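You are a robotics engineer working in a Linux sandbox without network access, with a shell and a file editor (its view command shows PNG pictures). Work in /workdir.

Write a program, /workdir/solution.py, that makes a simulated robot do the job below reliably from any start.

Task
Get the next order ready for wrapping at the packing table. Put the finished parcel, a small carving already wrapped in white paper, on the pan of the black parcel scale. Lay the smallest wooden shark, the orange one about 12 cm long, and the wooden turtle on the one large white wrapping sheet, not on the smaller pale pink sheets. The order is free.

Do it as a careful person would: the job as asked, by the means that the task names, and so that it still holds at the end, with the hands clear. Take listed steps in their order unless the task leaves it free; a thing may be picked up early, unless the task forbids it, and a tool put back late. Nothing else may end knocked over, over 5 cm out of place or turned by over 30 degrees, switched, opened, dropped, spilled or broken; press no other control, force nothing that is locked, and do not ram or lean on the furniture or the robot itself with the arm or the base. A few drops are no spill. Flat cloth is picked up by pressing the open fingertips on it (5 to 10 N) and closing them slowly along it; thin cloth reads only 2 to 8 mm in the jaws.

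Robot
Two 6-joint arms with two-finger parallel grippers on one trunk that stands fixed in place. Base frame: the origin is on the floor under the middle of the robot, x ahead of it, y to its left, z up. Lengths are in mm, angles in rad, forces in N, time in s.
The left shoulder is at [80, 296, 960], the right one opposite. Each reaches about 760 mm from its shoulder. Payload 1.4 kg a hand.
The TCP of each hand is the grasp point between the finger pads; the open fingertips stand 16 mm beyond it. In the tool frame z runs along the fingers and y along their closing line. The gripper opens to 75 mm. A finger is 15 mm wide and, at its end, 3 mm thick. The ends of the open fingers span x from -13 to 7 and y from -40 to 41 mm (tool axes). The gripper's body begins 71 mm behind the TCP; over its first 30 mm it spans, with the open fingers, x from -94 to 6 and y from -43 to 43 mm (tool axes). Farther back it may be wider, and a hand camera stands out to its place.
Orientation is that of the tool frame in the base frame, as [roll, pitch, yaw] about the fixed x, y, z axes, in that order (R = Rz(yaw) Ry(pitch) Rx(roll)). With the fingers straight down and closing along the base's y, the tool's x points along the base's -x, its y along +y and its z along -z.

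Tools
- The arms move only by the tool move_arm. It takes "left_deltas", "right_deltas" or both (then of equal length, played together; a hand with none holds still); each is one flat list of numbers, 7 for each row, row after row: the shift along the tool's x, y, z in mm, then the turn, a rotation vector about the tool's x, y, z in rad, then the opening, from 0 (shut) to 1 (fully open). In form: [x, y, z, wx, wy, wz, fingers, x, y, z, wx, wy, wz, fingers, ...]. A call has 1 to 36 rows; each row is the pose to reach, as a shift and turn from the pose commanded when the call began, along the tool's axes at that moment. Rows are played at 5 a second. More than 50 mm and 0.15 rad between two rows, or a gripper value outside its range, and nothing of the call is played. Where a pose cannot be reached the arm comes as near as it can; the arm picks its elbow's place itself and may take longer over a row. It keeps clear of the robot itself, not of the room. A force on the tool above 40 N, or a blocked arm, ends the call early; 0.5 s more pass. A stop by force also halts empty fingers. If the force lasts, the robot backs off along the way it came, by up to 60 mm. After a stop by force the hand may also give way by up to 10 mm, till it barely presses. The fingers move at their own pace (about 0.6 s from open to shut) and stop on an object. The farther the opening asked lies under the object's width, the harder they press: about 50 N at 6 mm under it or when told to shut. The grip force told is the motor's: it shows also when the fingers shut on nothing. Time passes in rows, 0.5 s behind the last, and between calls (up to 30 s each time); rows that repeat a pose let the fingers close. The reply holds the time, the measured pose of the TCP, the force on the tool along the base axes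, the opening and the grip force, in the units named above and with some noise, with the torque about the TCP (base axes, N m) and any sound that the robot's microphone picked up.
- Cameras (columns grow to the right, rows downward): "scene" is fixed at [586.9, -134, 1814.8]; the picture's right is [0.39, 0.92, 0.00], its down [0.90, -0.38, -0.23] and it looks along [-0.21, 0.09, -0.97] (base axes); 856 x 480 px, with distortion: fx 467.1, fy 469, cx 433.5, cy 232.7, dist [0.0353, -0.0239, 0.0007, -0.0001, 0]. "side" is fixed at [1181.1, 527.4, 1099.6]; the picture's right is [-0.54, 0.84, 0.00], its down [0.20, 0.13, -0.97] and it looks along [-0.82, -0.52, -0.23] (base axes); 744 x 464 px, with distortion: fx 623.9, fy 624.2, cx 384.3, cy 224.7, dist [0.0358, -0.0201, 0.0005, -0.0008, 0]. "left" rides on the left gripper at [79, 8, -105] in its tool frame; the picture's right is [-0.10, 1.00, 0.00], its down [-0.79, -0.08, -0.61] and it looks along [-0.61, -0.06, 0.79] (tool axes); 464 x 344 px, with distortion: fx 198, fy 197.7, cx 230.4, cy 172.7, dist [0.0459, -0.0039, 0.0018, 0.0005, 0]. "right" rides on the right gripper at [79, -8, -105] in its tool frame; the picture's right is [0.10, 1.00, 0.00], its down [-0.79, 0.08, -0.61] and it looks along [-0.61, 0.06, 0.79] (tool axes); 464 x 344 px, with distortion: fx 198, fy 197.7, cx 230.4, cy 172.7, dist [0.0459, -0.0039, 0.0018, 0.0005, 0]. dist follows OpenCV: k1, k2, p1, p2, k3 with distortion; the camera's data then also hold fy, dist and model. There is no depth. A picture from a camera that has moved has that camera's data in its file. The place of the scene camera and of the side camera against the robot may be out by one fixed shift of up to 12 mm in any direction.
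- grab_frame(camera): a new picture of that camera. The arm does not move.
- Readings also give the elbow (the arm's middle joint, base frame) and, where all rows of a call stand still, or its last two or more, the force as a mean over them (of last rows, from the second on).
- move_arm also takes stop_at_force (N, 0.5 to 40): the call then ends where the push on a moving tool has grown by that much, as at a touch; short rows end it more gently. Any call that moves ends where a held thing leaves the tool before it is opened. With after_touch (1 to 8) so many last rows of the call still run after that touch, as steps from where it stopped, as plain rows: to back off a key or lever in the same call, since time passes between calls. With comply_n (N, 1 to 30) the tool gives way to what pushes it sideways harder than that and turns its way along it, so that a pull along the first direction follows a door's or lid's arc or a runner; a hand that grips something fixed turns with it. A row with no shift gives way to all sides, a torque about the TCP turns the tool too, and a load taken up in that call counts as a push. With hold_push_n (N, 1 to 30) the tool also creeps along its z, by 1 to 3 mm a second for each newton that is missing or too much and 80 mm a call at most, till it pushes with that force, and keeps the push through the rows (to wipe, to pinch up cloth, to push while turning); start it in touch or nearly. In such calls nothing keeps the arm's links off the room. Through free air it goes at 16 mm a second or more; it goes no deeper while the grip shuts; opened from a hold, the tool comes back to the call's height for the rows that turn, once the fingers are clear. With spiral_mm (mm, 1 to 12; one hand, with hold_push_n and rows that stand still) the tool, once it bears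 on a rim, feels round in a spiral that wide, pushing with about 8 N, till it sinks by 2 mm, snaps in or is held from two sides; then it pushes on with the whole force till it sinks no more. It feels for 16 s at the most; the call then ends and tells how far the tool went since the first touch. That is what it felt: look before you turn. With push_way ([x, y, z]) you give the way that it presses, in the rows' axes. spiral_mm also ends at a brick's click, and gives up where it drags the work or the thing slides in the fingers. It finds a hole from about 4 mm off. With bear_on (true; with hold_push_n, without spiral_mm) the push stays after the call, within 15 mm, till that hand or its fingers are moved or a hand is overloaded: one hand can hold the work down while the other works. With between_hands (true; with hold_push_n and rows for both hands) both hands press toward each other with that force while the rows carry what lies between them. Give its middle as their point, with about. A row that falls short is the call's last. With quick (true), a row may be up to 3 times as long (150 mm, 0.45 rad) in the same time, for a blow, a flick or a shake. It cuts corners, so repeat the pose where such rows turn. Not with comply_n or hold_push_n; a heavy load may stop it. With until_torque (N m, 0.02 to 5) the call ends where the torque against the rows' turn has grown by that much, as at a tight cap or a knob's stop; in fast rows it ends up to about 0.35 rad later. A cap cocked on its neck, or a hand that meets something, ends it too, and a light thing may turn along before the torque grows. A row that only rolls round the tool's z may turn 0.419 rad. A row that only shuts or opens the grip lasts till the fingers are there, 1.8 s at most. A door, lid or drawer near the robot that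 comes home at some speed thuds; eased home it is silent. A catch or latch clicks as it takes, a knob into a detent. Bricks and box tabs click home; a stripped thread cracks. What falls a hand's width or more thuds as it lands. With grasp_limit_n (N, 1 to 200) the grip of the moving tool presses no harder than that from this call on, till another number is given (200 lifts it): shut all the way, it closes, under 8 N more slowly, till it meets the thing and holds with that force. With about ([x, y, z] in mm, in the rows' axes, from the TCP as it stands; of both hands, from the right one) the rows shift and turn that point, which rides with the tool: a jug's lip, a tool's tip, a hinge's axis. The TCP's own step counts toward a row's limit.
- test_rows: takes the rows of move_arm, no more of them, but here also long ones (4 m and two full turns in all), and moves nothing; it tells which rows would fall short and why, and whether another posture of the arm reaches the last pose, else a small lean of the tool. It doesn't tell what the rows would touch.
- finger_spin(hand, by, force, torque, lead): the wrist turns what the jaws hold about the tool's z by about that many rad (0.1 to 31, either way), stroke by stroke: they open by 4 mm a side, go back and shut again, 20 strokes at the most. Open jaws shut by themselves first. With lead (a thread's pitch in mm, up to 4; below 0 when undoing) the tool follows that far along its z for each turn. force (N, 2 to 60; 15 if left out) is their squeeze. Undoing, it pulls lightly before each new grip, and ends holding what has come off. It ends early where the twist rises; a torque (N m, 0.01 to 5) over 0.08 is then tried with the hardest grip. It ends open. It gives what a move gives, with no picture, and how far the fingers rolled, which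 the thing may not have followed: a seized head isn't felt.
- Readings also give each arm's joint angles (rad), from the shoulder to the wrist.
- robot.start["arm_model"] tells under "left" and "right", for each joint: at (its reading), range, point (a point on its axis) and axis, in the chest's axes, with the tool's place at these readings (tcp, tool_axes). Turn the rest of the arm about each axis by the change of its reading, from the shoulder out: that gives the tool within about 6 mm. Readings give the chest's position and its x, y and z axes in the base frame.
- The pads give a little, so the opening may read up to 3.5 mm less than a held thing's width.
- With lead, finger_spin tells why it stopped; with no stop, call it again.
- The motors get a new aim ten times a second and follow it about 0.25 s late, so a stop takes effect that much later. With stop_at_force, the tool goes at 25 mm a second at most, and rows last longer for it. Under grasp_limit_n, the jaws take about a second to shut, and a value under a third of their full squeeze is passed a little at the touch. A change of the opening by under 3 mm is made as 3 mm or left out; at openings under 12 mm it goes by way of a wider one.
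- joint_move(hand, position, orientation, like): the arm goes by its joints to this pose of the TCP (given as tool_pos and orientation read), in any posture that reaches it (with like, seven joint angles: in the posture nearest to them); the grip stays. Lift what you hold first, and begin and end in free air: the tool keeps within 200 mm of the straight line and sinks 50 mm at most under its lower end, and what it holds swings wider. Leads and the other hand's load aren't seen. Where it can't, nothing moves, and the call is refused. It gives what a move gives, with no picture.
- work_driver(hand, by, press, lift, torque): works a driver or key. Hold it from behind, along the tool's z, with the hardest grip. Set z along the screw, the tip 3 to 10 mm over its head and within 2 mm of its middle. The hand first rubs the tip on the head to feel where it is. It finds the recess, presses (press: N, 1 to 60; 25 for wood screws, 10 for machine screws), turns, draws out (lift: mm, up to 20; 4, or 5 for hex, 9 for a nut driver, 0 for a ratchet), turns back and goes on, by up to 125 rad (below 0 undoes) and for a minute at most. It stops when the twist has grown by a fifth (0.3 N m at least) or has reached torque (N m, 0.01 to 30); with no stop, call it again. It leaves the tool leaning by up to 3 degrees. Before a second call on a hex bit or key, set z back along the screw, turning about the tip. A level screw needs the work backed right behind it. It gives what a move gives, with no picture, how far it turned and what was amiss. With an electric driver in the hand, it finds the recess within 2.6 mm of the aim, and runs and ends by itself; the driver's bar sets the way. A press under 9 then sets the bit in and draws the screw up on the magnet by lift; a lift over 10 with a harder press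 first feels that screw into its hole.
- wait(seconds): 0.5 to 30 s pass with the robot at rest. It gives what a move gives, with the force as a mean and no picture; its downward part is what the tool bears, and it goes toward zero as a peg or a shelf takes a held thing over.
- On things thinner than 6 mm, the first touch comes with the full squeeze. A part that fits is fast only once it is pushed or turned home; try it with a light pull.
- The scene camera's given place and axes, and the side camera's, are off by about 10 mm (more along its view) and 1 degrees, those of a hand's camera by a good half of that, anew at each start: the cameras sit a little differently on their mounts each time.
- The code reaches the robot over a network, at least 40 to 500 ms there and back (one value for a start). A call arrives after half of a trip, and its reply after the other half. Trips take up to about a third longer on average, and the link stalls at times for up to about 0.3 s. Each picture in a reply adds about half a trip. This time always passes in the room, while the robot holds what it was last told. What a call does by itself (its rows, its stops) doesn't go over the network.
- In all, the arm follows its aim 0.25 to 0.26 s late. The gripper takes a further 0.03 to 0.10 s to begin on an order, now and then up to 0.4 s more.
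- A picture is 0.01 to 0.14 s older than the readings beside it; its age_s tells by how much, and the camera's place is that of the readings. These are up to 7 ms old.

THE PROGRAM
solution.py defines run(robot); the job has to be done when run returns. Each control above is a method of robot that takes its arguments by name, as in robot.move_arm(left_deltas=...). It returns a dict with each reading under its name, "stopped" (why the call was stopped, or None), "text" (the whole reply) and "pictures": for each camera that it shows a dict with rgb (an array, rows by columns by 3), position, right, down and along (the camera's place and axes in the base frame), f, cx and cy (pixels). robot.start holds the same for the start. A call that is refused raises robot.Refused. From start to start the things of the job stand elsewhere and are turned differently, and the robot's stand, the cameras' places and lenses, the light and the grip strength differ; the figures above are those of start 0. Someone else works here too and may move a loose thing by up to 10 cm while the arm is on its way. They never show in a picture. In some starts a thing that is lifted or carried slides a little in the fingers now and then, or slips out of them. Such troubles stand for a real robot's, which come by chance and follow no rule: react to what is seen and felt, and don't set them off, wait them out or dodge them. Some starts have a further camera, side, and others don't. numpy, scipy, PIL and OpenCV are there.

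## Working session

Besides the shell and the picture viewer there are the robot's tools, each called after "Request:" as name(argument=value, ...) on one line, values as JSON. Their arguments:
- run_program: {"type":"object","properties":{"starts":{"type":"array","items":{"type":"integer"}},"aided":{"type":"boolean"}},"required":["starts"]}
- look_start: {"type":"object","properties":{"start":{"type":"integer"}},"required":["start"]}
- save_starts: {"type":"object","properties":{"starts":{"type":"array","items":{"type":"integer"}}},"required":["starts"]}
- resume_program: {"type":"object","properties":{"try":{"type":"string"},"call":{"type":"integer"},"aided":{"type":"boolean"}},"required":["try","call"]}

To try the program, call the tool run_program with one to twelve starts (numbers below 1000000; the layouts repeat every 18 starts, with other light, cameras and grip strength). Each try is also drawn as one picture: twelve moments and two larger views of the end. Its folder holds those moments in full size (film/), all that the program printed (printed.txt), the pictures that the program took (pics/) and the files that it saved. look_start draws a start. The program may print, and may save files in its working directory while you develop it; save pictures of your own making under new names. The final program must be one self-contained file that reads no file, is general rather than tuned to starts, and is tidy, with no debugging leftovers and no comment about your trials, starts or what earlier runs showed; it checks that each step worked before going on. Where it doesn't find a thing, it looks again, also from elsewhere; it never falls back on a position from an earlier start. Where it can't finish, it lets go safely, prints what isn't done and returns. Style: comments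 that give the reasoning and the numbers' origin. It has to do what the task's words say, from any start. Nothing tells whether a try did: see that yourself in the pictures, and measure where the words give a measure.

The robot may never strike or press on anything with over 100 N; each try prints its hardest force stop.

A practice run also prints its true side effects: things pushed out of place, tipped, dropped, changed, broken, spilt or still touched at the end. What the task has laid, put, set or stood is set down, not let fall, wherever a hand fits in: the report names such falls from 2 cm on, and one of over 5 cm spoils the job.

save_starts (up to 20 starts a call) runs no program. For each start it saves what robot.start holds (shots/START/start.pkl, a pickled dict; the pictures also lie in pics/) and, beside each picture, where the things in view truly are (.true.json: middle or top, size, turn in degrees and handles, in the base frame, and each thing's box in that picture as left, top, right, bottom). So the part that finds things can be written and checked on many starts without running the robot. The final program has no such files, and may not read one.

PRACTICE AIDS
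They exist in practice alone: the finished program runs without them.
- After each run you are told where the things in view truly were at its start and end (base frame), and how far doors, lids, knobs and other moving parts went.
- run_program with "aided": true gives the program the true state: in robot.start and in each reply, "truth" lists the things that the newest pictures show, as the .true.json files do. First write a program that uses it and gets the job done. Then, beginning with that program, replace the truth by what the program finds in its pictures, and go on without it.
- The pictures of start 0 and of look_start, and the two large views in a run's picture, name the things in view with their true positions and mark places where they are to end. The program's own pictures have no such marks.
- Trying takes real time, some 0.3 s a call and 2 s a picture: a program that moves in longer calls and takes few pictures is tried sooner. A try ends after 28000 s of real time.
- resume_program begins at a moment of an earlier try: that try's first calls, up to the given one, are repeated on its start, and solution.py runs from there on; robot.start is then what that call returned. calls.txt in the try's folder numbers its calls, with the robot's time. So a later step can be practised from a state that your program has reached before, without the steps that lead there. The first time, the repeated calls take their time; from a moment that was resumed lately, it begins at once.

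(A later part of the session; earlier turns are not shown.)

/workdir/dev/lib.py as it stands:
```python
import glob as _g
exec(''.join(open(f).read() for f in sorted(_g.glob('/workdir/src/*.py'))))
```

View /workdir/dev/a.png

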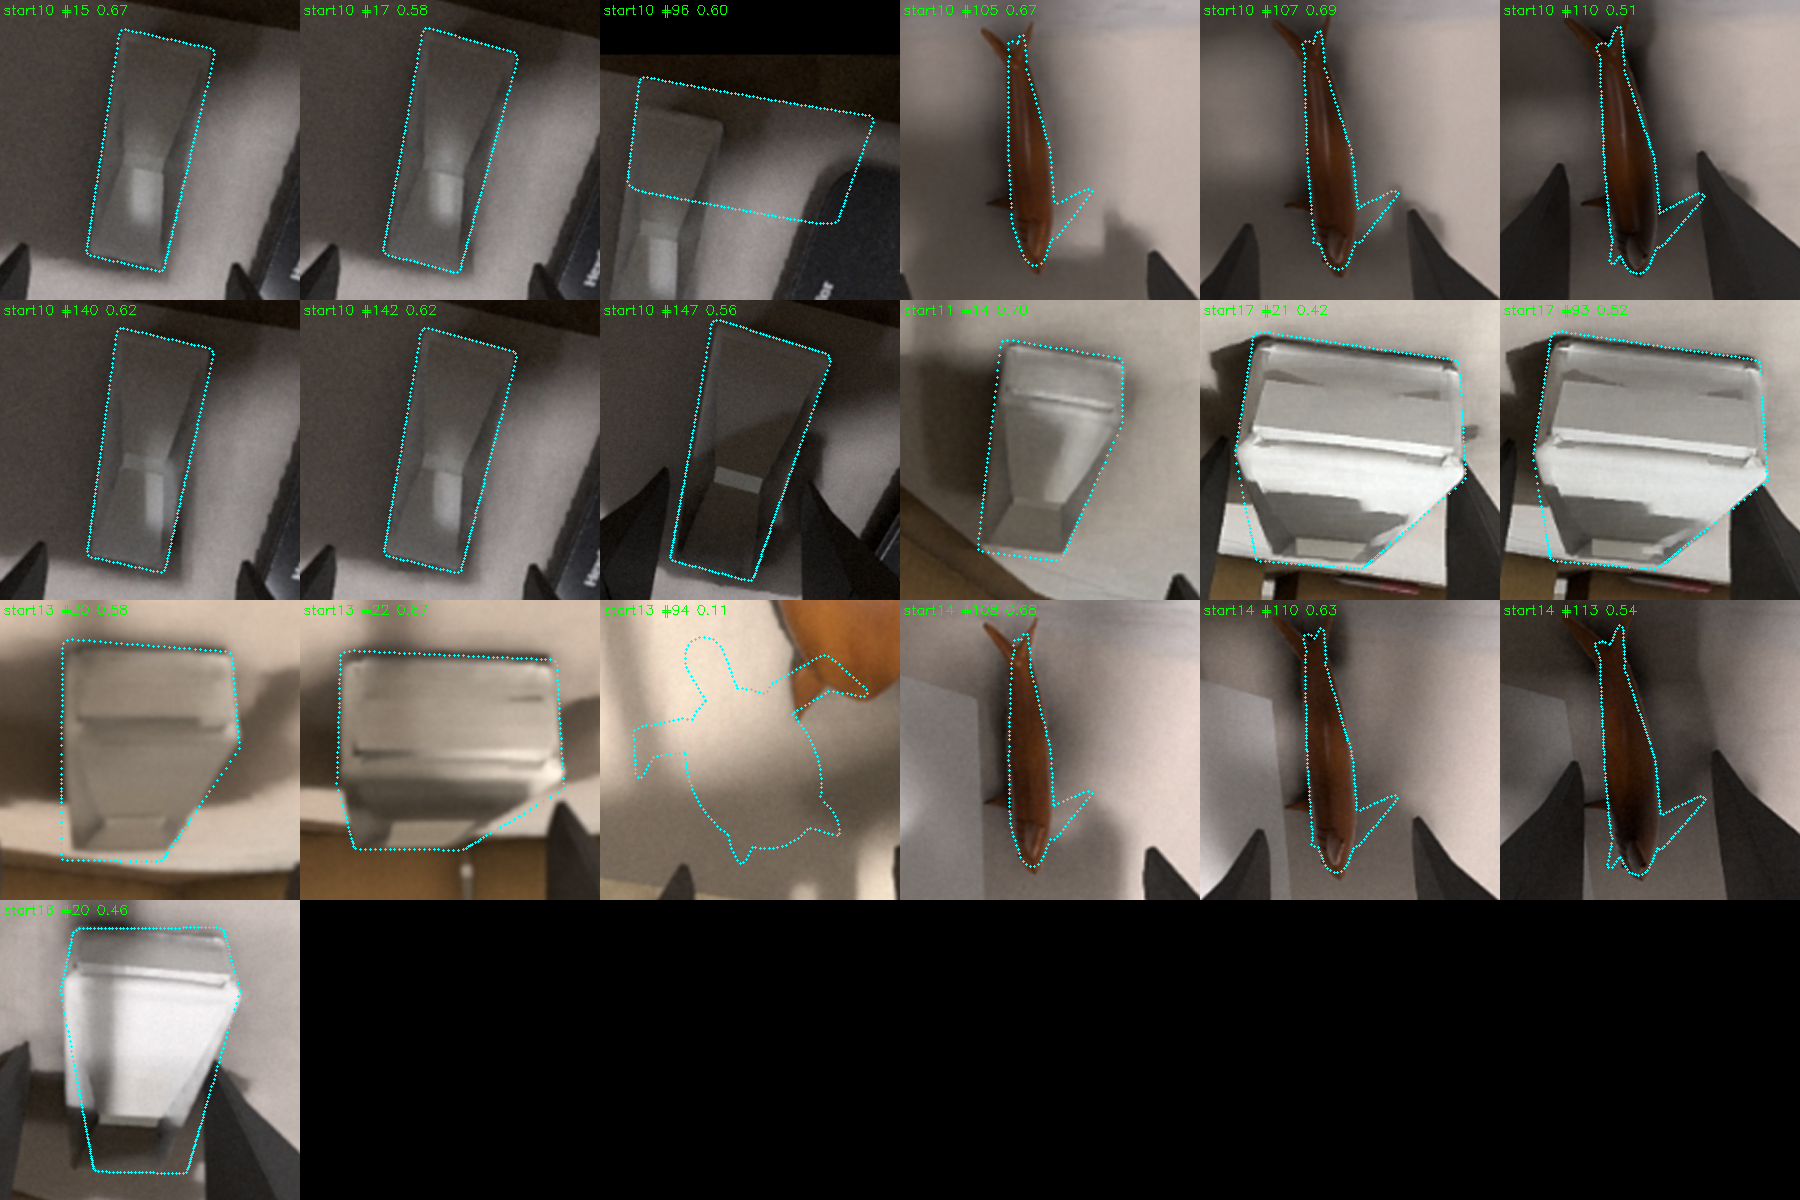

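```bash
cd /workdir; python dev/tell.py 009_start11 survey | cut -c1-200; python dev/tell.py 009_start17 calls,sight 68 74 | cut -c1-150;  python dev/tell.py 009_start17 calls,sight 125 131 | cut -c1-150; python dev/tell.py 009_start17 calls,sight 145 152 | cut -c1-150; python dev/sc.py 009_start11:1,3,4,6 | grep "parcel\|scale"
```

```text
5 survey [('scale', [430.0, -297.0, 750.0], np.float64(0.6)), ('parcel', [637.0, -306.0, 750.0], np.float64(-31.2)), ('shark', [399.0, 391.0, 750.0], np.float64(120.6)), ('turtle', [479.0, 540.0, 750.
44 survey [('scale', [427.0, -301.0, 750.0], np.float64(0.6)), ('parcel', [437.0, -297.0, 767.0], np.float64(-1.0)), ('shark', [395.0, 388.0, 750.0], np.float64(120.6)), ('turtle', [475.0, 537.0, 750.
78 survey [('scale', [442.0, -319.0, 750.0], np.float64(0.6)), ('parcel', [373.0, 459.0, 750.0], np.float64(89.5)), ('shark', [509.0, 42.0, 750.0], np.float64(80.4)), ('turtle', [490.0, 518.0, 750.0],
115 survey [('scale', [445.0, -315.0, 750.0], np.float64(0.6)), ('parcel', [377.0, 419.0, 750.0], np.float64(89.6)), ('shark', [512.0, 46.0, 750.0], np.float64(80.6)), ('turtle', [555.0, 152.0, 750.0]
121 survey [('scale', [429.0, -297.0, 750.0], np.float64(0.6)), ('parcel', [361.0, 434.0, 750.0], np.float64(-90.7)), ('shark', [496.0, 64.0, 750.0], np.float64(80.4)), ('turtle', [539.0, 170.0, 750.0
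127 survey [('scale', [426.0, -299.0, 750.0], np.float64(0.6)), ('parcel', [358.0, 465.0, 750.0], np.float64(89.9)), ('shark', [494.0, 62.0, 750.0], np.float64(80.5)), ('turtle', [537.0, 169.0, 750.0]
133 survey [('scale', [426.0, -298.0, 750.0], np.float64(0.5)), ('parcel', [437.0, -295.0, 767.0], np.float64(178.7)), ('shark', [494.0, 63.0, 750.0], np.float64(80.4)), ('turtle', [537.0, 169.0, 750.
68 109.3 l move<take<put_in_place 4 [431.  536.2 780. ] F [-1.4 -0.1  1. ] w 69.1  
69 110.3 l trim<take<put_in_place 2 [431.2 536.6 774.4] F [-2.4 -2.2  2. ] w 69.1  
70 sight turtle exp [434.4 534.7 752.9] -38.9 seen [433.6 534.9 751.5] -38.9 0.90 slant [ 2.4 -0.7] true [438.0, 530.0] -38.0
71 113.8 l set_fingers<take<put_in_place 6 [431.2 537.3 773.8] F [-1.7 -0.4  1.3] w 45.4  
72 115.8 l move<settle<carry 5 [426.4 533.3 789.8] F [-0.6  0.4 -2.2] w 45.4  
73 117.6 l trim<settle<carry 3 [426.6 533.1 803.3] F [-1.6 -2.  -0.5] w 25.9 stopped in row 3 (left hand): the held thing left the tool; the commanded
74 119.0 l set_fingers<let_go<recover 3 [426.4 533.3 803.3] F [-0.5  0.4  0.4] w 46.1  
125 196.2 l move<take<put_in_place 4 [419.2 538.9 779.5] F [-0.6  0.4  2.3] w 68.0  
126 197.2 l trim<take<put_in_place 2 [419.  538.8 773.7] F [-0.7 -0.4  2.1] w 68.0  
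127 sight turtle exp [421.4 537.5 752.3] -39.5 seen [421.2 537.  751.9] -39.5 0.90 slant [ 2.5 -0.7] true [426.0, 532.0] -38.0
128 200.4 l set_fingers<take<put_in_place 6 [418.2 538.7 772.2] F [-0.4 -0.3  0.6] w 45.4  
129 202.5 l move<settle<carry 5 [413.3 534.4 790. ] F [-0.7  0.6 -1.7] w 45.4  
130 203.7 l trim<settle<carry 3 [413.7 534.2 802.9] F [ 1.   1.5 -2.1] w 45.4  
131 206.3 l move<carry<put_in_place 5 [425.4 502.5 812.8] F [ 2.5  2.5 -0.6] w 13.7 stopped in row 5 (left hand): the held thing left the tool; the co
145 231.3 l trim<settle<take 2 [439.3 495.5 805.2] F [ 0.2 -1.   1.3] w 68.0  
146 sight turtle exp [425.6 508.5 751.3] -61.3 seen [423.6 512.1 750.9] -60.8 0.99 slant [ 1.9 -0.9] true [427.0, 506.0] -60.0
147 233.1 l move<take<put_in_place 5 [423.  508.5 777.5] F [-0.7 -1.3  2.1] w 68.0  
148 234.2 l trim<take<put_in_place 2 [424.1 509.1 773.7] F [ 0.4 -0.5  2. ] w 68.0  
149 sight turtle exp [423.6 512.1 750.9] -60.8 seen [423.2 512.2 751.2] -61.2 0.95 slant [ 2.4 -0.9] true [427.0, 506.0] -60.0
150 237.4 l set_fingers<take<put_in_place 6 [423.4 509.4 773. ] F [-0.3 -0.6  2.6] w 45.4  
151 239.4 l move<settle<carry 5 [418.7 506.4 790.7] F [ 0.4  0.5 -1.8] w 45.4  
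152 240.6 l trim<settle<carry 3 [418.7 506.8 802.7] F [-0.9 -0.3 -3.2] w 45.4  
009_start11 1 scale True (431,-297) 0.68 in-13 (15,362) 0.51 in-120
009_start11 1 parcel True (441,-294) 0.97 in-3 (363,492) 0.75 in29
009_start11 3 scale True (431,-297) 0.70 in-15 (14,362) 0.51 in-120
009_start11 3 parcel True (363,437) 0.80 in26 (362,477) 0.79 in28
009_start11 4 scale True (431,-298) 0.69 in-13 (15,362) 0.50 in-120
009_start11 4 parcel True (363,434) 0.79 in26 (363,477) 0.77 in29
009_start11 6 scale True (431,-298) 0.68 in-13 (14,362) 0.50 in-120
009_start11 6 parcel True (441,-294) 0.96 in-3 (362,441) 0.78 in25
```

View /workdir/dev/a.png

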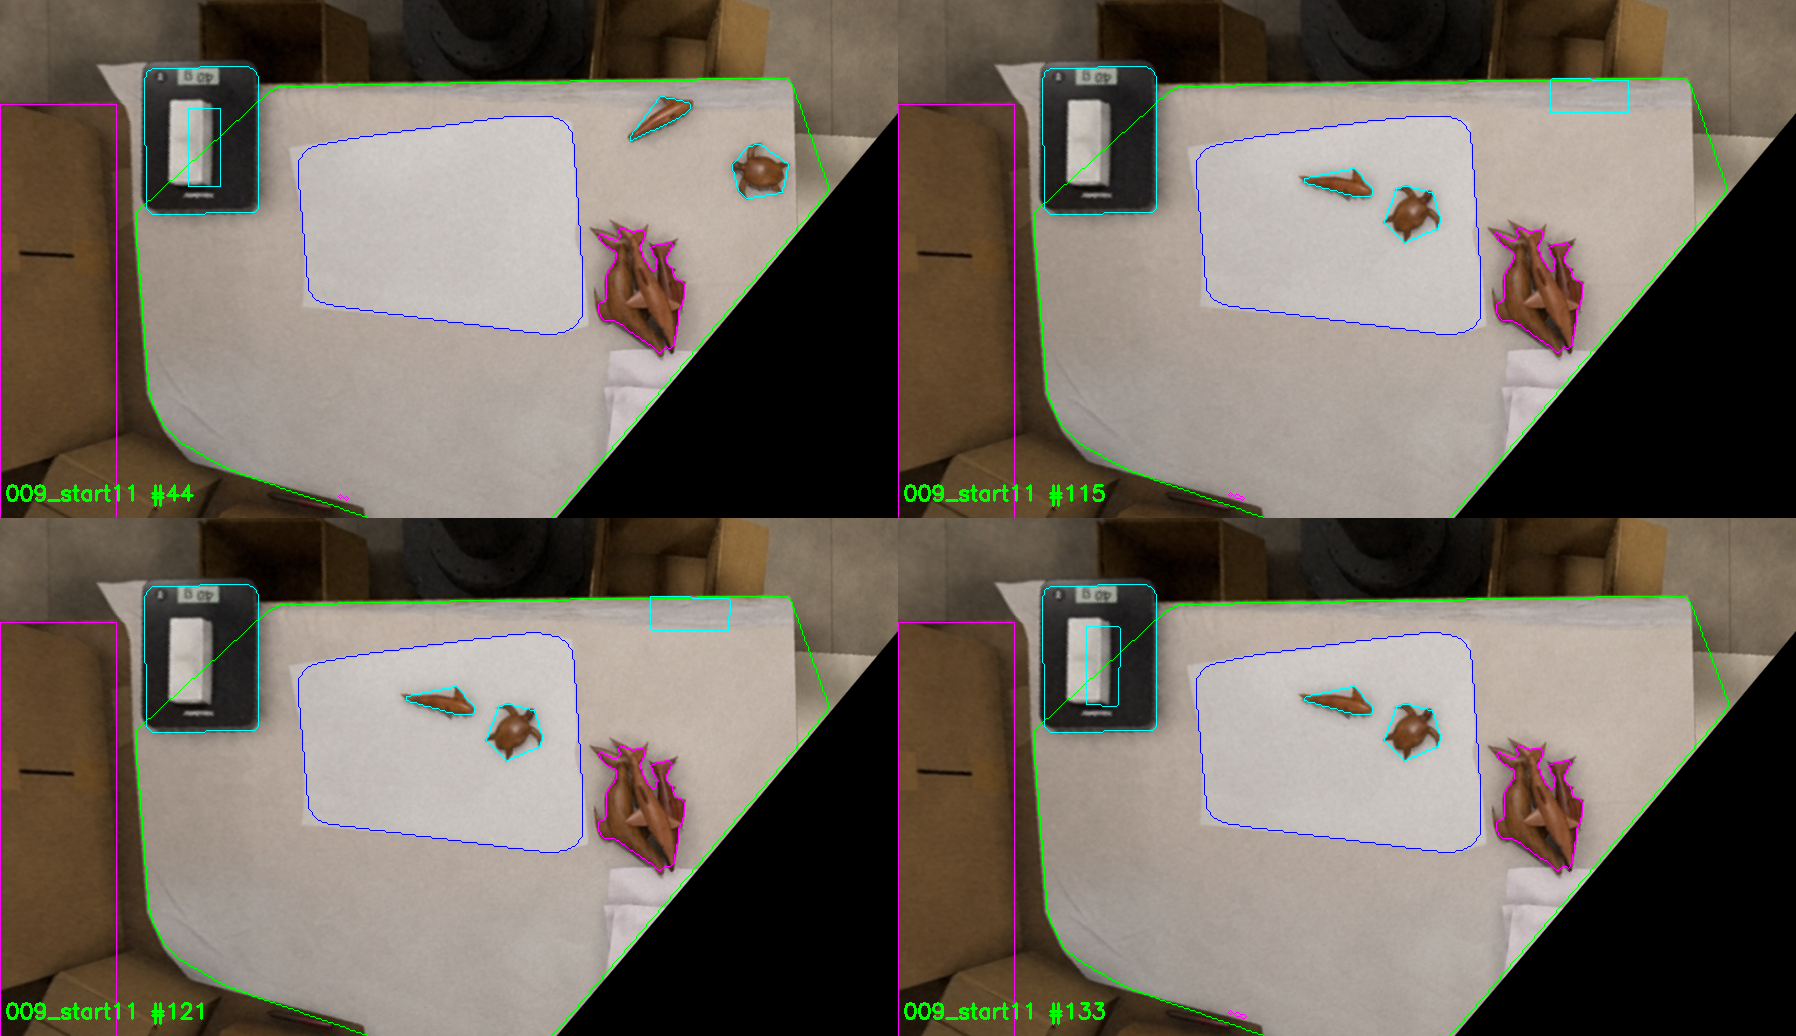

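```bash
cd /workdir && wc -l src/*.py && cat src/10_head.py src/15_things.py src/20_view.py
```

```text
   73 src/10_head.py
   77 src/15_things.py
   67 src/20_view.py
  148 src/30_fit.py
  149 src/40_table.py
  209 src/50_arm.py
  124 src/60_plan.py
  191 src/70_job.py
 1038 total
"""Gets an order ready at the packing table.

The parcel goes on the pan of the scale (right hand); the small shark and the
turtle go on the white sheet (left hand).  The scene camera says roughly where
things are.  It and the arm's readings are both off by a centimetre or more, so
each grip is aimed with the hand's own camera, by fitting the thing's outline.
After every step the table is looked at again, and whatever is not in its place
is taken up anew.  Lengths are in mm, angles in rad, all in the base frame.
"""
from dataclasses import dataclass
from itertools import product

import cv2
import numpy as np
from scipy import ndimage
from scipy.spatial.transform import Rotation

TABLE_Z = 750.0                   # the table's top; each grip feels for it again
UP = np.array([0.0, 0.0, 1.0])
DEG = np.pi / 180


def turn(vector):
    """The rotation matrix of a rotation vector."""
    return Rotation.from_rotvec(vector).as_matrix()


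def turn_of(matrix):
    """The rotation vector of a rotation matrix."""
    return Rotation.from_matrix(matrix).as_rotvec()


def unit(vectors):
    return vectors / np.maximum(np.linalg.norm(vectors, axis=-1, keepdims=True), 1e-9)


def wrap(angle, period=2 * np.pi):
    return (angle + period / 2) % period - period / 2


@dataclass
class Pose:
    """A place and the three axes there (as columns)."""
    at: np.ndarray
    axes: np.ndarray

    @staticmethod
    def lying(x, y, yaw, z=TABLE_Z):
        return Pose(np.array([x, y, z], float), turn(yaw * UP))

    @property
    def yaw(self):
        return np.arctan2(self.axes[1, 0], self.axes[0, 0])

    def place(self, points):
        """Points given in this frame, in the base frame."""
        return np.asarray(points, float) @ self.axes.T + self.at

    def local(self, points):
        """Points given in the base frame, in this frame."""
        return (np.asarray(points, float) - self.at) @ self.axes

    def __matmul__(self, other):
        """A pose given in this frame, in the base frame."""
        return Pose(self.place(other.at), self.axes @ other.axes)

    def inverse(self):
        return Pose(-self.at @ self.axes, self.axes.T)

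    def shifted(self, by):
        return Pose(self.at + by, self.axes)




# ---------------------------------------------------------------- the things

@dataclass(eq=False)
class Thing:
    """A shape as it lies, x along its length and z up from what it lies on, and how to take it.

    Each part is the hull of some ellipsoids, given as x, y, z and three radii.
    The measures are taken from pictures of the things.
    """
    name: str
    parts: list
    measure: str                  # the colour measure of View in which it stands out
    contrast: float               # the least step of that measure that makes a clear edge
    least_share: float = 0.7      # of its outline that must lie on edges for it to count as seen
    windows: list = ()            # parts within the outline that stand out the other way round
    width: float = 0.0            # across it, where it is gripped
    opening: float = 1.0          # of the fingers as they come down round it
    grip_at: tuple = (0.0,)       # places along it that the fingers can take, the best first
    tip_height: float = 5.0       # of the fingertips over what it lies on
    leeway: tuple = (3.5, 4, 2.5)      # how far the grip may be out along it, across it and in height

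    def __post_init__(self):
        balls = np.concatenate(self.parts)
        self.radius = (np.hypot(balls[:, 0], balls[:, 1]) + balls[:, 3:5].min(axis=1)).max()
        self.height = (balls[:, 2] + balls[:, 5]).max()
        # Its footprint: the point that stands out farthest in each of 16 directions.
        angles = np.linspace(0, 2 * np.pi, 16, endpoint=False)
        ways = np.c_[np.cos(angles), np.sin(angles), 0 * angles]
        points = (balls[:, None, :3] * [1, 1, 0] + balls[:, None, 3:] * ways).reshape(-1, 3)
        self.footprint = points[(points @ ways.T).argmax(axis=0)]


def limb(*balls):
    """The parts between each of these ellipsoids and the next."""
    return [np.array(pair) for pair in zip(balls, balls[1:])]


def both_sides(parts):
    return [np.multiply(part, [1, side, 1, 1, 1, 1]) for part in parts for side in (1, -1)]


def box(xs, width, zs, corner, slope=0.0):
    """A box with rounded upright edges, from and to these x and z, rising along x by the slope."""
    half = width / 2 - corner
    return [np.array([[x, y, z + slope * x, corner, corner, 0.5] for x, y, z in
                      product((xs[0] + corner, xs[1] - corner), (-half, half), (zs[0] + 0.5, zs[1] - 0.5))])]


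# The shark is taken behind its fins; the turtle across its shell, between the flippers.
SHARK = Thing("shark", [
    *limb([39.6, -2.2, 12.1, 9.7, 6.5, 5.7], [23.4, -0.9, 11.1, 16.6, 11.1, 8.7],
          [-6.6, 0.1, 10.4, 18, 9.7, 8.9], [-42.2, -1.3, 12, 8.8, 3.8, 3.5]),
    *limb([16.7, -5.9, 23.6, 3.5, 3.3, 0.8], [15.4, -8.3, 37.3, 0.8, 1.1, 0.8]),
    *limb([26.7, 8.7, 10.5, 9.3, 3.5, 2.4], [15.3, 27.5, 2.3, 0.7, 2.3, 1.9]),
    *limb([-54.4, -1.5, 24.9, 0.7, 1.7, 0.8], [-46.8, -0.1, 13.8, 3.2, 3.1, 6], [-53.4, 1.5, 1.2, 0.8, 0.9, 0.8]),
], "wood", 0.15, width=22, opening=0.7, grip_at=(-2,))
TURTLE = Thing("turtle", [
    np.array([[0, 0, 9.8, 29.4, 22.4, 10.9]]),
    *limb([25.4, 0, 7.7, 4.4, 5, 3.4], [38.6, 0, 11.2, 5.7, 5.8, 4.6]),
    *both_sides(limb([20.1, 17.8, 5.7, 5.4, 5.9, 3.2], [21.7, 31.8, 3.4, 5, 3.4, 3.3], [11.1, 42, 0, 1.4, 0.8, 0.7])),
    *both_sides(limb([-22.3, 14.4, 5.6, 6.8, 5.7, 2.3], [-31.4, 21, 2.7, 6.4, 1.1, 1.9])),
], "wood", 0.15, width=46, opening=0.92, grip_at=(-2,))
PARCEL = Thing("parcel", box((-59, 59), 49, (0, 30), 3), "paper", 0.03, width=50,
               grip_at=(0, -10, 10, -20, 20, -30, 30), tip_height=8, leeway=(10, 5, 4))
SCALE = Thing("scale", box((-110, 110), 170, (0, 16.5), 17, slope=0.03), "black", 0.15, least_share=0.55,
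              windows=box((-98, -73), 61, (15.5, 16.5), 1, slope=0.03))
PAN = np.array([17.0, 0.0, 17.0])            # the pan's middle on the scale, whose display is at -x
ORDER = (PARCEL, SHARK, TURTLE)

# One finger in the tool's frame, fully open, as the hand's camera sees it.
FINGER = [np.array([[*corner, 0.3, 0.3, 0.3] for corner in part]) for part in (
    [(6.5, 38, 16), (6.5, 40.1, 16), (-5.2, 38, 15.4), (6.5, 45, -11), (-56, 38, -55)],
    [(6.5, 45, -11), (6.5, 58.6, -42.5), (-56, 38, -55)],
    [(6.5, 58.6, -42.5), (6.5, 62.1, -55), (-56, 38, -55)])]
FINGERS = Thing("fingers", both_sides(FINGER), "dark", 0.3)


# ---------------------------------------------------------------- pictures

class View:
    """A picture, the camera's place, and the colour measures used on it.

    Ratios of the colours change little with light and shade.  The cloth is
    pinkish: white paper is less red and less yellow than it, the wood far redder.
    """

    def __init__(self, picture, shaded=False):
        axes = np.stack([picture["right"], picture["down"], picture["along"]], axis=1)
        self.camera = Pose(np.array(picture["position"], float), turn(turn_of(axes)))
        self.focal = np.array([picture["f"], picture.get("fy", picture["f"])], float)
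        self.centre = np.array([picture["cx"], picture["cy"]], float)
        self.dist = np.array(picture.get("dist", np.zeros(5)), float)
        # The 4 keeps the grain of dark pixels out of the ratios.
        rgb = cv2.GaussianBlur(picture["rgb"].astype(np.float32), (0, 0), 0.8) + 4
        red, green, blue = cv2.split(np.log(rgb))
        self.red = red - green
        self.light = green - np.percentile(green, 90)      # about 0 on the lit cloth
        # For finding edges: differences over the brightness round about, which
        # a blurred edge crosses half way just where it truly lies.
        around = cv2.GaussianBlur(rgb[..., 1], (0, 0), 6)
        self.wood = (rgb[..., 0] - 1.1 * rgb[..., 1]) / around
        self.dark = -rgb[..., 1] / around
        self.black = -np.exp(self.light)
        # A hand's shade reddens what it looks at.  Black is as colourless as paper, but darker than any shade.
        self.paper = np.interp(self.light, [-2.5, -1.25, 0], [-0.3, 0.1 * shaded, 0]) - self.red - 0.5 * (green - blue)
        self.clear = np.zeros_like(green)                  # 1 where the room can be seen
        self.clear[2:-2, 2:-2] = 1

    def flat(self, points):
        """Points as a pinhole camera of focal length 1 sees them."""
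        local = self.camera.local(points)
        return local[..., :2] / np.maximum(local[..., 2:], 1.0)

    def project(self, points):
        flat = self.flat(points)
        x, y = flat[..., 0], flat[..., 1]
        r2 = np.minimum(x * x + y * y, 3.0)                # the lens model folds back far outside the picture
        k1, k2, p1, p2, k3 = self.dist
        gain = 1 + r2 * (k1 + r2 * (k2 + r2 * k3))
        bent = np.stack([x * gain + 2 * p1 * x * y + p2 * (r2 + 2 * x * x),
                         y * gain + 2 * p2 * x * y + p1 * (r2 + 2 * y * y)], axis=-1)
        return bent * self.focal + self.centre

    def on_level(self, flat, z):
        """Where the rays through these points of the pinhole picture meet the height z."""
        rays = np.c_[flat, np.ones(len(flat))] @ self.camera.axes.T
        return self.camera.at + rays * (z - self.camera.at[2]) / np.minimum(rays[:, 2:], -0.05)

    def hide(self, points, margin):
        """Marks what lies behind the hull of these points as not seen."""
        hull = cv2.convexHull(self.project(points).clip(-5000, 5000).astype(np.int32))
        cv2.fillConvexPoly(self.clear, hull, 0)
        cv2.polylines(self.clear, [hull], True, 0, 2 * margin + 1)


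def sample(image, pixels):
    """The picture's values at these pixels, 0 outside it."""
    return ndimage.map_coordinates(image, [pixels[..., 1], pixels[..., 0]], order=1)


def level_grid(xs, ys, z):
    return np.stack(np.meshgrid(xs, ys, [z], indexing="ij"), axis=-1)[:, :, 0]
```

```bash
cd /workdir && cat src/30_fit.py src/40_table.py
```

```text
# ---------------------------------------------------------------- fitting outlines

@dataclass
class Doubt:
    """How far a camera's height (mm) and tilt (rad) may be out, and how much less of an outline will do."""
    height: float
    tilt: float
    lenience: float = 0.0


SCENE_DOUBT = Doubt(10, 0.02)           # the scene camera is out by about 10 mm and 1 degree,
HAND_DOUBT = Doubt(12, 0.05)            # a hand by up to a centimetre and 2 to 6 degrees
# Where a thing is expected, or has just been seen, there is little to mistake for it.
AIM_DOUBT = Doubt(12, 0.05, 0.1)
TRACK_DOUBT = Doubt(6, 0.02, 0.25)


def rim(parts, pose, view, spacing):
    """Points of these parts that lie on their outline in this view, and the outward normals in the picture."""
    eye = pose.local(view.camera.at)
    angles = np.linspace(0, 2 * np.pi, 28, endpoint=False)[:, None, None]
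    hulls, points, normals, owners = [], [], [], []
    for number, part in enumerate(parts):
        # Scaled to a unit ball, an ellipsoid's rim is the circle that the eye's tangents touch.
        towards = unit((eye - part[:, :3]) / part[:, 3:])
        across = unit(np.cross(towards, [0.36, 0.48, 0.8]))
        rims = part[:, :3] + part[:, 3:] * (np.cos(angles) * across + np.sin(angles) * np.cross(towards, across))
        rims = rims.reshape(-1, 3)
        flat = view.flat(pose.place(rims)) * view.focal
        order = cv2.convexHull(flat.astype(np.float32), returnPoints=False)[:, 0]
        order = np.r_[order, order[0]]
        sides = np.diff(flat[order], axis=0)
        run = np.r_[0, np.cumsum(np.linalg.norm(sides, axis=1))]
        steps = np.linspace(0, run[-1], int(np.clip(run[-1] / spacing, 4, 200)), endpoint=False)
        outward = unit(sides[:, ::-1] * [1, -1])
        hulls.append((outward, (outward * flat[order[:-1]]).sum(axis=1)))
        points.append(np.stack([np.interp(steps, run, column) for column in rims[order].T], axis=1))
        normals.append(outward[np.searchsorted(run, steps, side="right") - 1])
        owners.append(np.full(len(steps), number))
    points, normals, owners = map(np.concatenate, (points, normals, owners))
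    flat = view.flat(pose.place(points)) * view.focal
    free = np.ones(len(points), bool)
    for number, (outward, reach) in enumerate(hulls):
        # Where two parts share a stretch of outline, the earlier one keeps it.
        free &= (flat @ outward.T - reach).max(axis=1) > np.where(owners > number, 0.3, -0.3)
    return points[free], normals[free]


def outline(thing, pose, view, spacing=3.0):
    """The rim of the thing and of its windows, with a point every so many pixels."""
    points, normals = rim(thing.parts, pose, view, spacing)
    if thing.windows:
        inner, inward = rim(thing.windows, pose, view, spacing)
        points, normals = np.r_[points, inner], np.r_[normals, -inward]
    return points, normals


def edges_near(thing, view, pixels, normals, reach):
    """How far along each normal the thing's edge lies (pixels), and how clear it is (0 to 1)."""
    offsets = np.arange(-reach - 1.5, reach + 1.6, 0.5)
    profile = sample(getattr(view, thing.measure), pixels[:, None] + offsets[:, None] * normals[:, None])
    step = (profile[:, :-6] - profile[:, 6:]) / thing.contrast      # inside less outside, 3 pixels apart
    offsets = offsets[3:-3]
    # A faint edge close by beats a strong one far off.
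    best = (np.tanh(step / 2) * np.exp(-0.5 * (offsets / reach) ** 2)).argmax(axis=1)
    around = np.maximum(step, 0) ** 3 * (np.abs(offsets - offsets[best, None]) <= 1.5) + 1e-12
    return (around @ offsets) / around.sum(axis=1), step[np.arange(len(best)), best].clip(0, 1)


def refine(thing, pose, view, expected, spreads):
    """Fits the outline to the picture, from a pose near the right one.

    The spreads tell how far the pose may be from the expected one: three along
    the base's axes, then three about the thing's own.
    Returns the pose and the share of its outline that lies on an edge; hidden
    stretches count 0.4, neither for nor against it.
    """
    swell, share = 0.0, 0.0       # blur makes an outline wider or narrower all round
    stiffness = np.r_[spreads, 0.5] ** -2.0
    for reach in (8, 6, 4, 3, 3, 2.5):
        local, normals = outline(thing, pose, view)
        points = pose.place(local)
        pixels = view.project(points)
        seen = (sample(view.clear, pixels + 2 * normals) > 0.99) & (sample(view.clear, pixels - 2 * normals) > 0.99)
        if seen.sum() < max(15, 0.4 * len(seen)):
            return pose, 0.0
        points, pixels, normals = points[seen], pixels[seen], normals[seen]
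        miss, clearness = edges_near(thing, view, pixels + swell * normals, normals, reach)
        share = (np.sum(clearness * (np.abs(miss) < 1.5)) + 0.4 * np.sum(~seen)) / len(seen)
        by_shift = np.stack([((view.project(points + axis) - pixels) * normals).sum(axis=1) for axis in np.eye(3)], axis=1)
        slopes = np.c_[by_shift, np.cross(points - pose.at, by_shift) @ pose.axes, np.ones(len(points))]
        wanted = np.r_[expected.at - pose.at, turn_of(pose.axes.T @ expected.axes), -swell]
        change = np.zeros(7)
        for _ in range(4):
            # Neighbouring points err alike, so each counts as good to 1.5 pixels only.
            weights = clearness / (1 + ((miss - slopes @ change) / (reach / 3)) ** 2) / 1.5 ** 2
            change = np.linalg.solve(slopes.T * weights @ slopes + np.diag(stiffness),
                                     slopes.T * weights @ miss + stiffness * wanted)
        pose = Pose(pose.at + change[:3], pose.axes @ turn(change[3:6]))
        swell += change[6]
    # A fit that has to strain the height or tilt has probably caught a wrong edge.
    return pose, share - 0.015 * np.sum(stiffness[:6] * wanted[:6] ** 2)


def search(thing, view, near, radius, yaws, count):
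    """The level poses round a point whose outlines best follow edges in the picture, best first."""
    pitch, half = thing.radius / 20, 30           # cells of the plan view, and half a pattern in cells
    level = near[2] + thing.height / 3
    steps = pitch * np.arange(-int(radius / pitch) - half, int(radius / pitch) + half + 1)
    pixels = view.project(level_grid(near[0] + steps, near[1] + steps, level))
    plan = cv2.GaussianBlur(sample(getattr(view, thing.measure), pixels), (0, 0), 1)
    slope = np.stack(np.gradient(plan), axis=-1) * -3 / thing.contrast
    seen = ndimage.minimum_filter(sample(view.clear, pixels), 5)
    outward = np.float32(unit(slope) * (np.tanh(np.linalg.norm(slope, axis=-1)) * seen)[..., None])
    scores = []
    for yaw in yaws:
        pose = Pose(near, turn(yaw * UP))
        points, normals = outline(thing, pose, view, pitch * view.focal[0] / np.linalg.norm(near - view.camera.at))
        flat = view.flat(pose.place(points))
        spots = view.on_level(flat, level)
        along = view.on_level(flat + 1e-3 * normals[:, ::-1] * [-1, 1], level) - spots
        cells = np.rint((spots - near)[:, :2] / pitch).clip(-half, half).astype(int) + half
        pattern = np.zeros((2 * half + 1, 2 * half + 1, 2), np.float32)
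        np.add.at(pattern, tuple(cells.T), unit(along[:, 1::-1] * [-1, 1]) / len(cells))
        scores.append(cv2.matchTemplate(outward, pattern, cv2.TM_CCORR))
    best_yaw, score = np.argmax(scores, axis=0), np.max(scores, axis=0)
    peaks = np.argwhere((score == ndimage.maximum_filter(score, 7)) & (score >= 0.6 * score.max()))
    peaks = peaks[np.argsort(-score[tuple(peaks.T)])[:count]]
    return [Pose(near + [steps[i + half], steps[j + half], 0], turn(yaws[best_yaw[i, j]] * UP)) for i, j in peaks]


def find(thing, view, near, radius, doubt, yaw=None):
    """The poses that the thing may have within the radius of a point on what it lies on, the best first.

    Without a yaw the thing may lie any way round.
    """
    spreads = [30, 30, doubt.height, doubt.tilt, doubt.tilt, 0.3]
    if yaw is None:
        # Head and tail are easily mistaken in the rough search, so both ways are tried.
        guesses = [(rough.at, thing.radius / 3, rough.yaw + flip) for flip in (0, np.pi)
                   for rough in search(thing, view, near, radius, np.arange(0, 360, 10) * DEG, 5)]
    else:
        guesses = [(near, radius, yaw)]
    fits = [refine(thing, guess, view, guess, spreads) for at, within, middle in guesses
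            for guess in search(thing, view, at, within, middle + np.arange(-12, 13, 4) * DEG, 3)]
    return [pose for pose, share in sorted(fits, key=lambda fit: -fit[1]) if share > thing.least_share - doubt.lenience]


# ---------------------------------------------------------------- the table

CELL = 3.0                                                  # about a pixel of the scene camera
XS, YS = np.arange(220, 1000, CELL), np.arange(-600, 750, CELL)      # a little more than the arms reach
MIDDLE = np.array([560.0, 75.0, TABLE_Z])
HEAP_HEIGHT = 65.0                # of the big carvings that are not in the order
CARTON_HEIGHT = 275.0             # the big carton stands along the cloth's right edge,
CARTON_GAP = 38.0                 # this far from it


def largest_patch(mask, least_width):
    """The largest piece of the mask, without what is narrower than so many mm."""
    disc = cv2.getStructuringElement(cv2.MORPH_ELLIPSE, (int(least_width / CELL) | 1,) * 2)
    labels, _ = ndimage.label(cv2.morphologyEx(mask.astype(np.uint8), cv2.MORPH_OPEN, disc))
    return labels == 1 + np.bincount(labels.ravel(), minlength=2)[1:].argmax()


def hull_of(cells):
    """The mask of the convex hull of these cells (row, column)."""
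    mask = np.zeros((len(XS), len(YS)), np.uint8)
    if len(cells):
        cv2.fillConvexPoly(mask, cv2.convexHull(np.rint(cells[:, ::-1]).astype(np.int32)), 1)
    return mask > 0


def depth_in(mask):
    """For each cell, how far inside the mask it lies (mm); below 0 outside."""
    if not mask.any():
        return np.full(mask.shape, -1000.0)
    return CELL * (ndimage.distance_transform_edt(mask) - ndimage.distance_transform_edt(~mask))


class Table:
    """A plan of the table from one picture: the cloth, the sheet, the things and what is in the way.

    The plan is drawn where the camera puts things; `shift` leads from there to
    where the hands find them.
    """

    def __init__(self, view, doubt, earlier=None):
        self.shift = np.zeros(3)
        self.level = TABLE_Z          # the table's height by the readings of the hand that has last looked
        pixels = view.project(level_grid(XS, YS, TABLE_Z))
        seen = sample(view.clear, pixels) > 0.99
        light, red = sample(view.light, pixels), cv2.GaussianBlur(sample(view.red, pixels), (0, 0), 1.5)
        # The floor, the cartons and the scale are all darker than the cloth by over a quarter.
        pale = seen & (light > np.percentile(light[seen], 80) - 0.3)
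        cloth_red = np.median(red[pale])
        cloth = largest_patch(pale & (red < cloth_red + 0.1), 20)
        self.top = depth_in(hull_of(np.argwhere(cloth)))
        self.sheet = self.white_sheet(cloth, 0.2 * light - red)
        # A parcel can hide too much of the scale's outline; then the last look at the scale holds.
        self.poses = {SCALE: earlier.poses[SCALE]} if earlier and SCALE in earlier.poses else {}
        self.find_things(view, doubt)
        # Seen aslant, the top of the heap lies beside its foot, so both heights are drawn.
        high_red = sample(view.red, view.project(level_grid(XS, YS, TABLE_Z + HEAP_HEIGHT / 2)))
        heap = (np.maximum(red, high_red) > cloth_red + 0.2) & (self.top > 15)
        self.obstacles = {thing: self.obstacle(thing, pose) for thing, pose in self.poses.items()}
        for depth, _ in self.obstacles.values():
            heap &= depth < -25
        self.obstacles["heap"] = depth_in(ndimage.binary_opening(heap)), TABLE_Z + HEAP_HEIGHT
        self.obstacles["carton"] = depth_in(self.carton(cloth)), TABLE_Z + CARTON_HEIGHT
        if earlier:
            self.shift = earlier.shift

    @staticmethod
    def white_sheet(cloth, whiteness):
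        """The depth inside the largest white patch, or None.  The pink sheets are redder and smaller."""
        if not cloth.any():
            return None
        whiteness = cv2.GaussianBlur(whiteness, (0, 0), 2)
        # The sheet covers between a sixth and a half of the cloth in view.
        white = cloth & (whiteness > np.percentile(whiteness[cloth], [45, 92]).mean())
        sheet = hull_of(np.argwhere(largest_patch(ndimage.binary_fill_holes(white), 70)))
        return depth_in(sheet) if 250 ** 2 < sheet.sum() * CELL ** 2 < 420 ** 2 else None      # it is 280 x 430

    @staticmethod
    def carton(cloth):
        rows = cloth.any(axis=1)
        if not rows.any():
            return cloth
        right_edge = np.percentile(YS[cloth[rows].argmax(axis=1)], 20)
        near_edge = np.percentile(XS[cloth[:, cloth.any(axis=0)].argmax(axis=0)], 30)
        return (XS[:, None] > near_edge + 30) & (YS < right_edge - CARTON_GAP)

    def find_things(self, view, doubt):
        """Looks on the table alone: beyond it lie other carvings, dark boxes and the white arms."""
        room = np.zeros(view.clear.shape, np.uint8)
        edge = view.project(level_grid(XS, YS, TABLE_Z)[self.top > -60])
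        if len(edge):
            cv2.fillConvexPoly(room, cv2.convexHull(edge.clip(-5000, 5000).astype(np.int32)), 1)
        for scale in [pose for pose in find(SCALE, view, MIDDLE, 620, doubt) if self.bears(pose)][:1]:
            self.poses[SCALE] = Pose.lying(*scale.at[:2], scale.yaw)
        if SCALE in self.poses:
            corners = view.project(self.poses[SCALE].place(SCALE.footprint))
            cv2.fillConvexPoly(room, cv2.convexHull(corners.clip(-5000, 5000).astype(np.int32)), 1)
        view.clear *= room
        for thing in ORDER:
            poses = [pose for pose in find(thing, view, MIDDLE, 620, doubt) if self.bears(pose)]
            if poses and self.floor_at(poses[0].at) > TABLE_Z:
                poses = find(thing, view, np.r_[poses[0].at[:2], self.floor_at(poses[0].at)], 25, doubt, poses[0].yaw)
            if poses:
                self.poses[thing] = Pose.lying(*poses[0].at[:2], poses[0].yaw, self.floor_at(poses[0].at))

    def bears(self, pose):
        """Whether a thing could lie there."""
        return self.read(self.top, pose.at[None])[0] > -15 or self.floor_at(pose.at) > TABLE_Z

    def cells(self, points):
        return (points[..., :2] - self.shift[:2] - [XS[0], YS[0]]) / CELL

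    def read(self, plan, points):
        """A map's values under these points."""
        cells = self.cells(points)
        return ndimage.map_coordinates(plan, [cells[..., 0], cells[..., 1]], order=1, mode="nearest")

    def obstacle(self, thing, pose):
        return depth_in(hull_of(self.cells(pose.place(thing.footprint)))), pose.at[2] + thing.height

    def where(self, thing):
        return self.poses[thing].shifted(self.shift)

    def enter(self, thing, pose):
        """Notes where a hand has seen a thing."""
        self.poses[thing] = pose.shifted(-self.shift)
        self.obstacles[thing] = self.obstacle(thing, pose)
        if thing is not SCALE:
            self.level = TABLE_Z + pose.at[2] - self.floor_at(pose.at)

    def floor_at(self, point):
        """The height on which a thing lies there."""
        on_scale = SCALE in self.poses and (np.abs(self.where(SCALE).local(point)[:2]) < SCALE.footprint.max(axis=0)[:2]).all()
        return TABLE_Z + PAN[2] * on_scale

    def gaps(self, points, radii, but):
        """The least gap between each set of balls and all that stands on the table, but for some things."""
        gaps = [np.maximum(-self.read(depth, points), points[..., 2] - top) - radii
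                for key, (depth, top) in self.obstacles.items() if key not in but]
        return np.min(gaps, axis=(0, -1))

    def in_place(self, thing):
        if thing not in self.poses:
            return False
        pose = self.where(thing)
        if thing is PARCEL:       # the pan is 140 mm square and the parcel 120 long
            return SCALE in self.poses and np.linalg.norm(self.where(SCALE).local(pose.at)[:2] - PAN[:2]) < 30
        return self.sheet is not None and self.read(self.sheet, pose.place(thing.footprint)).min() > 0
```

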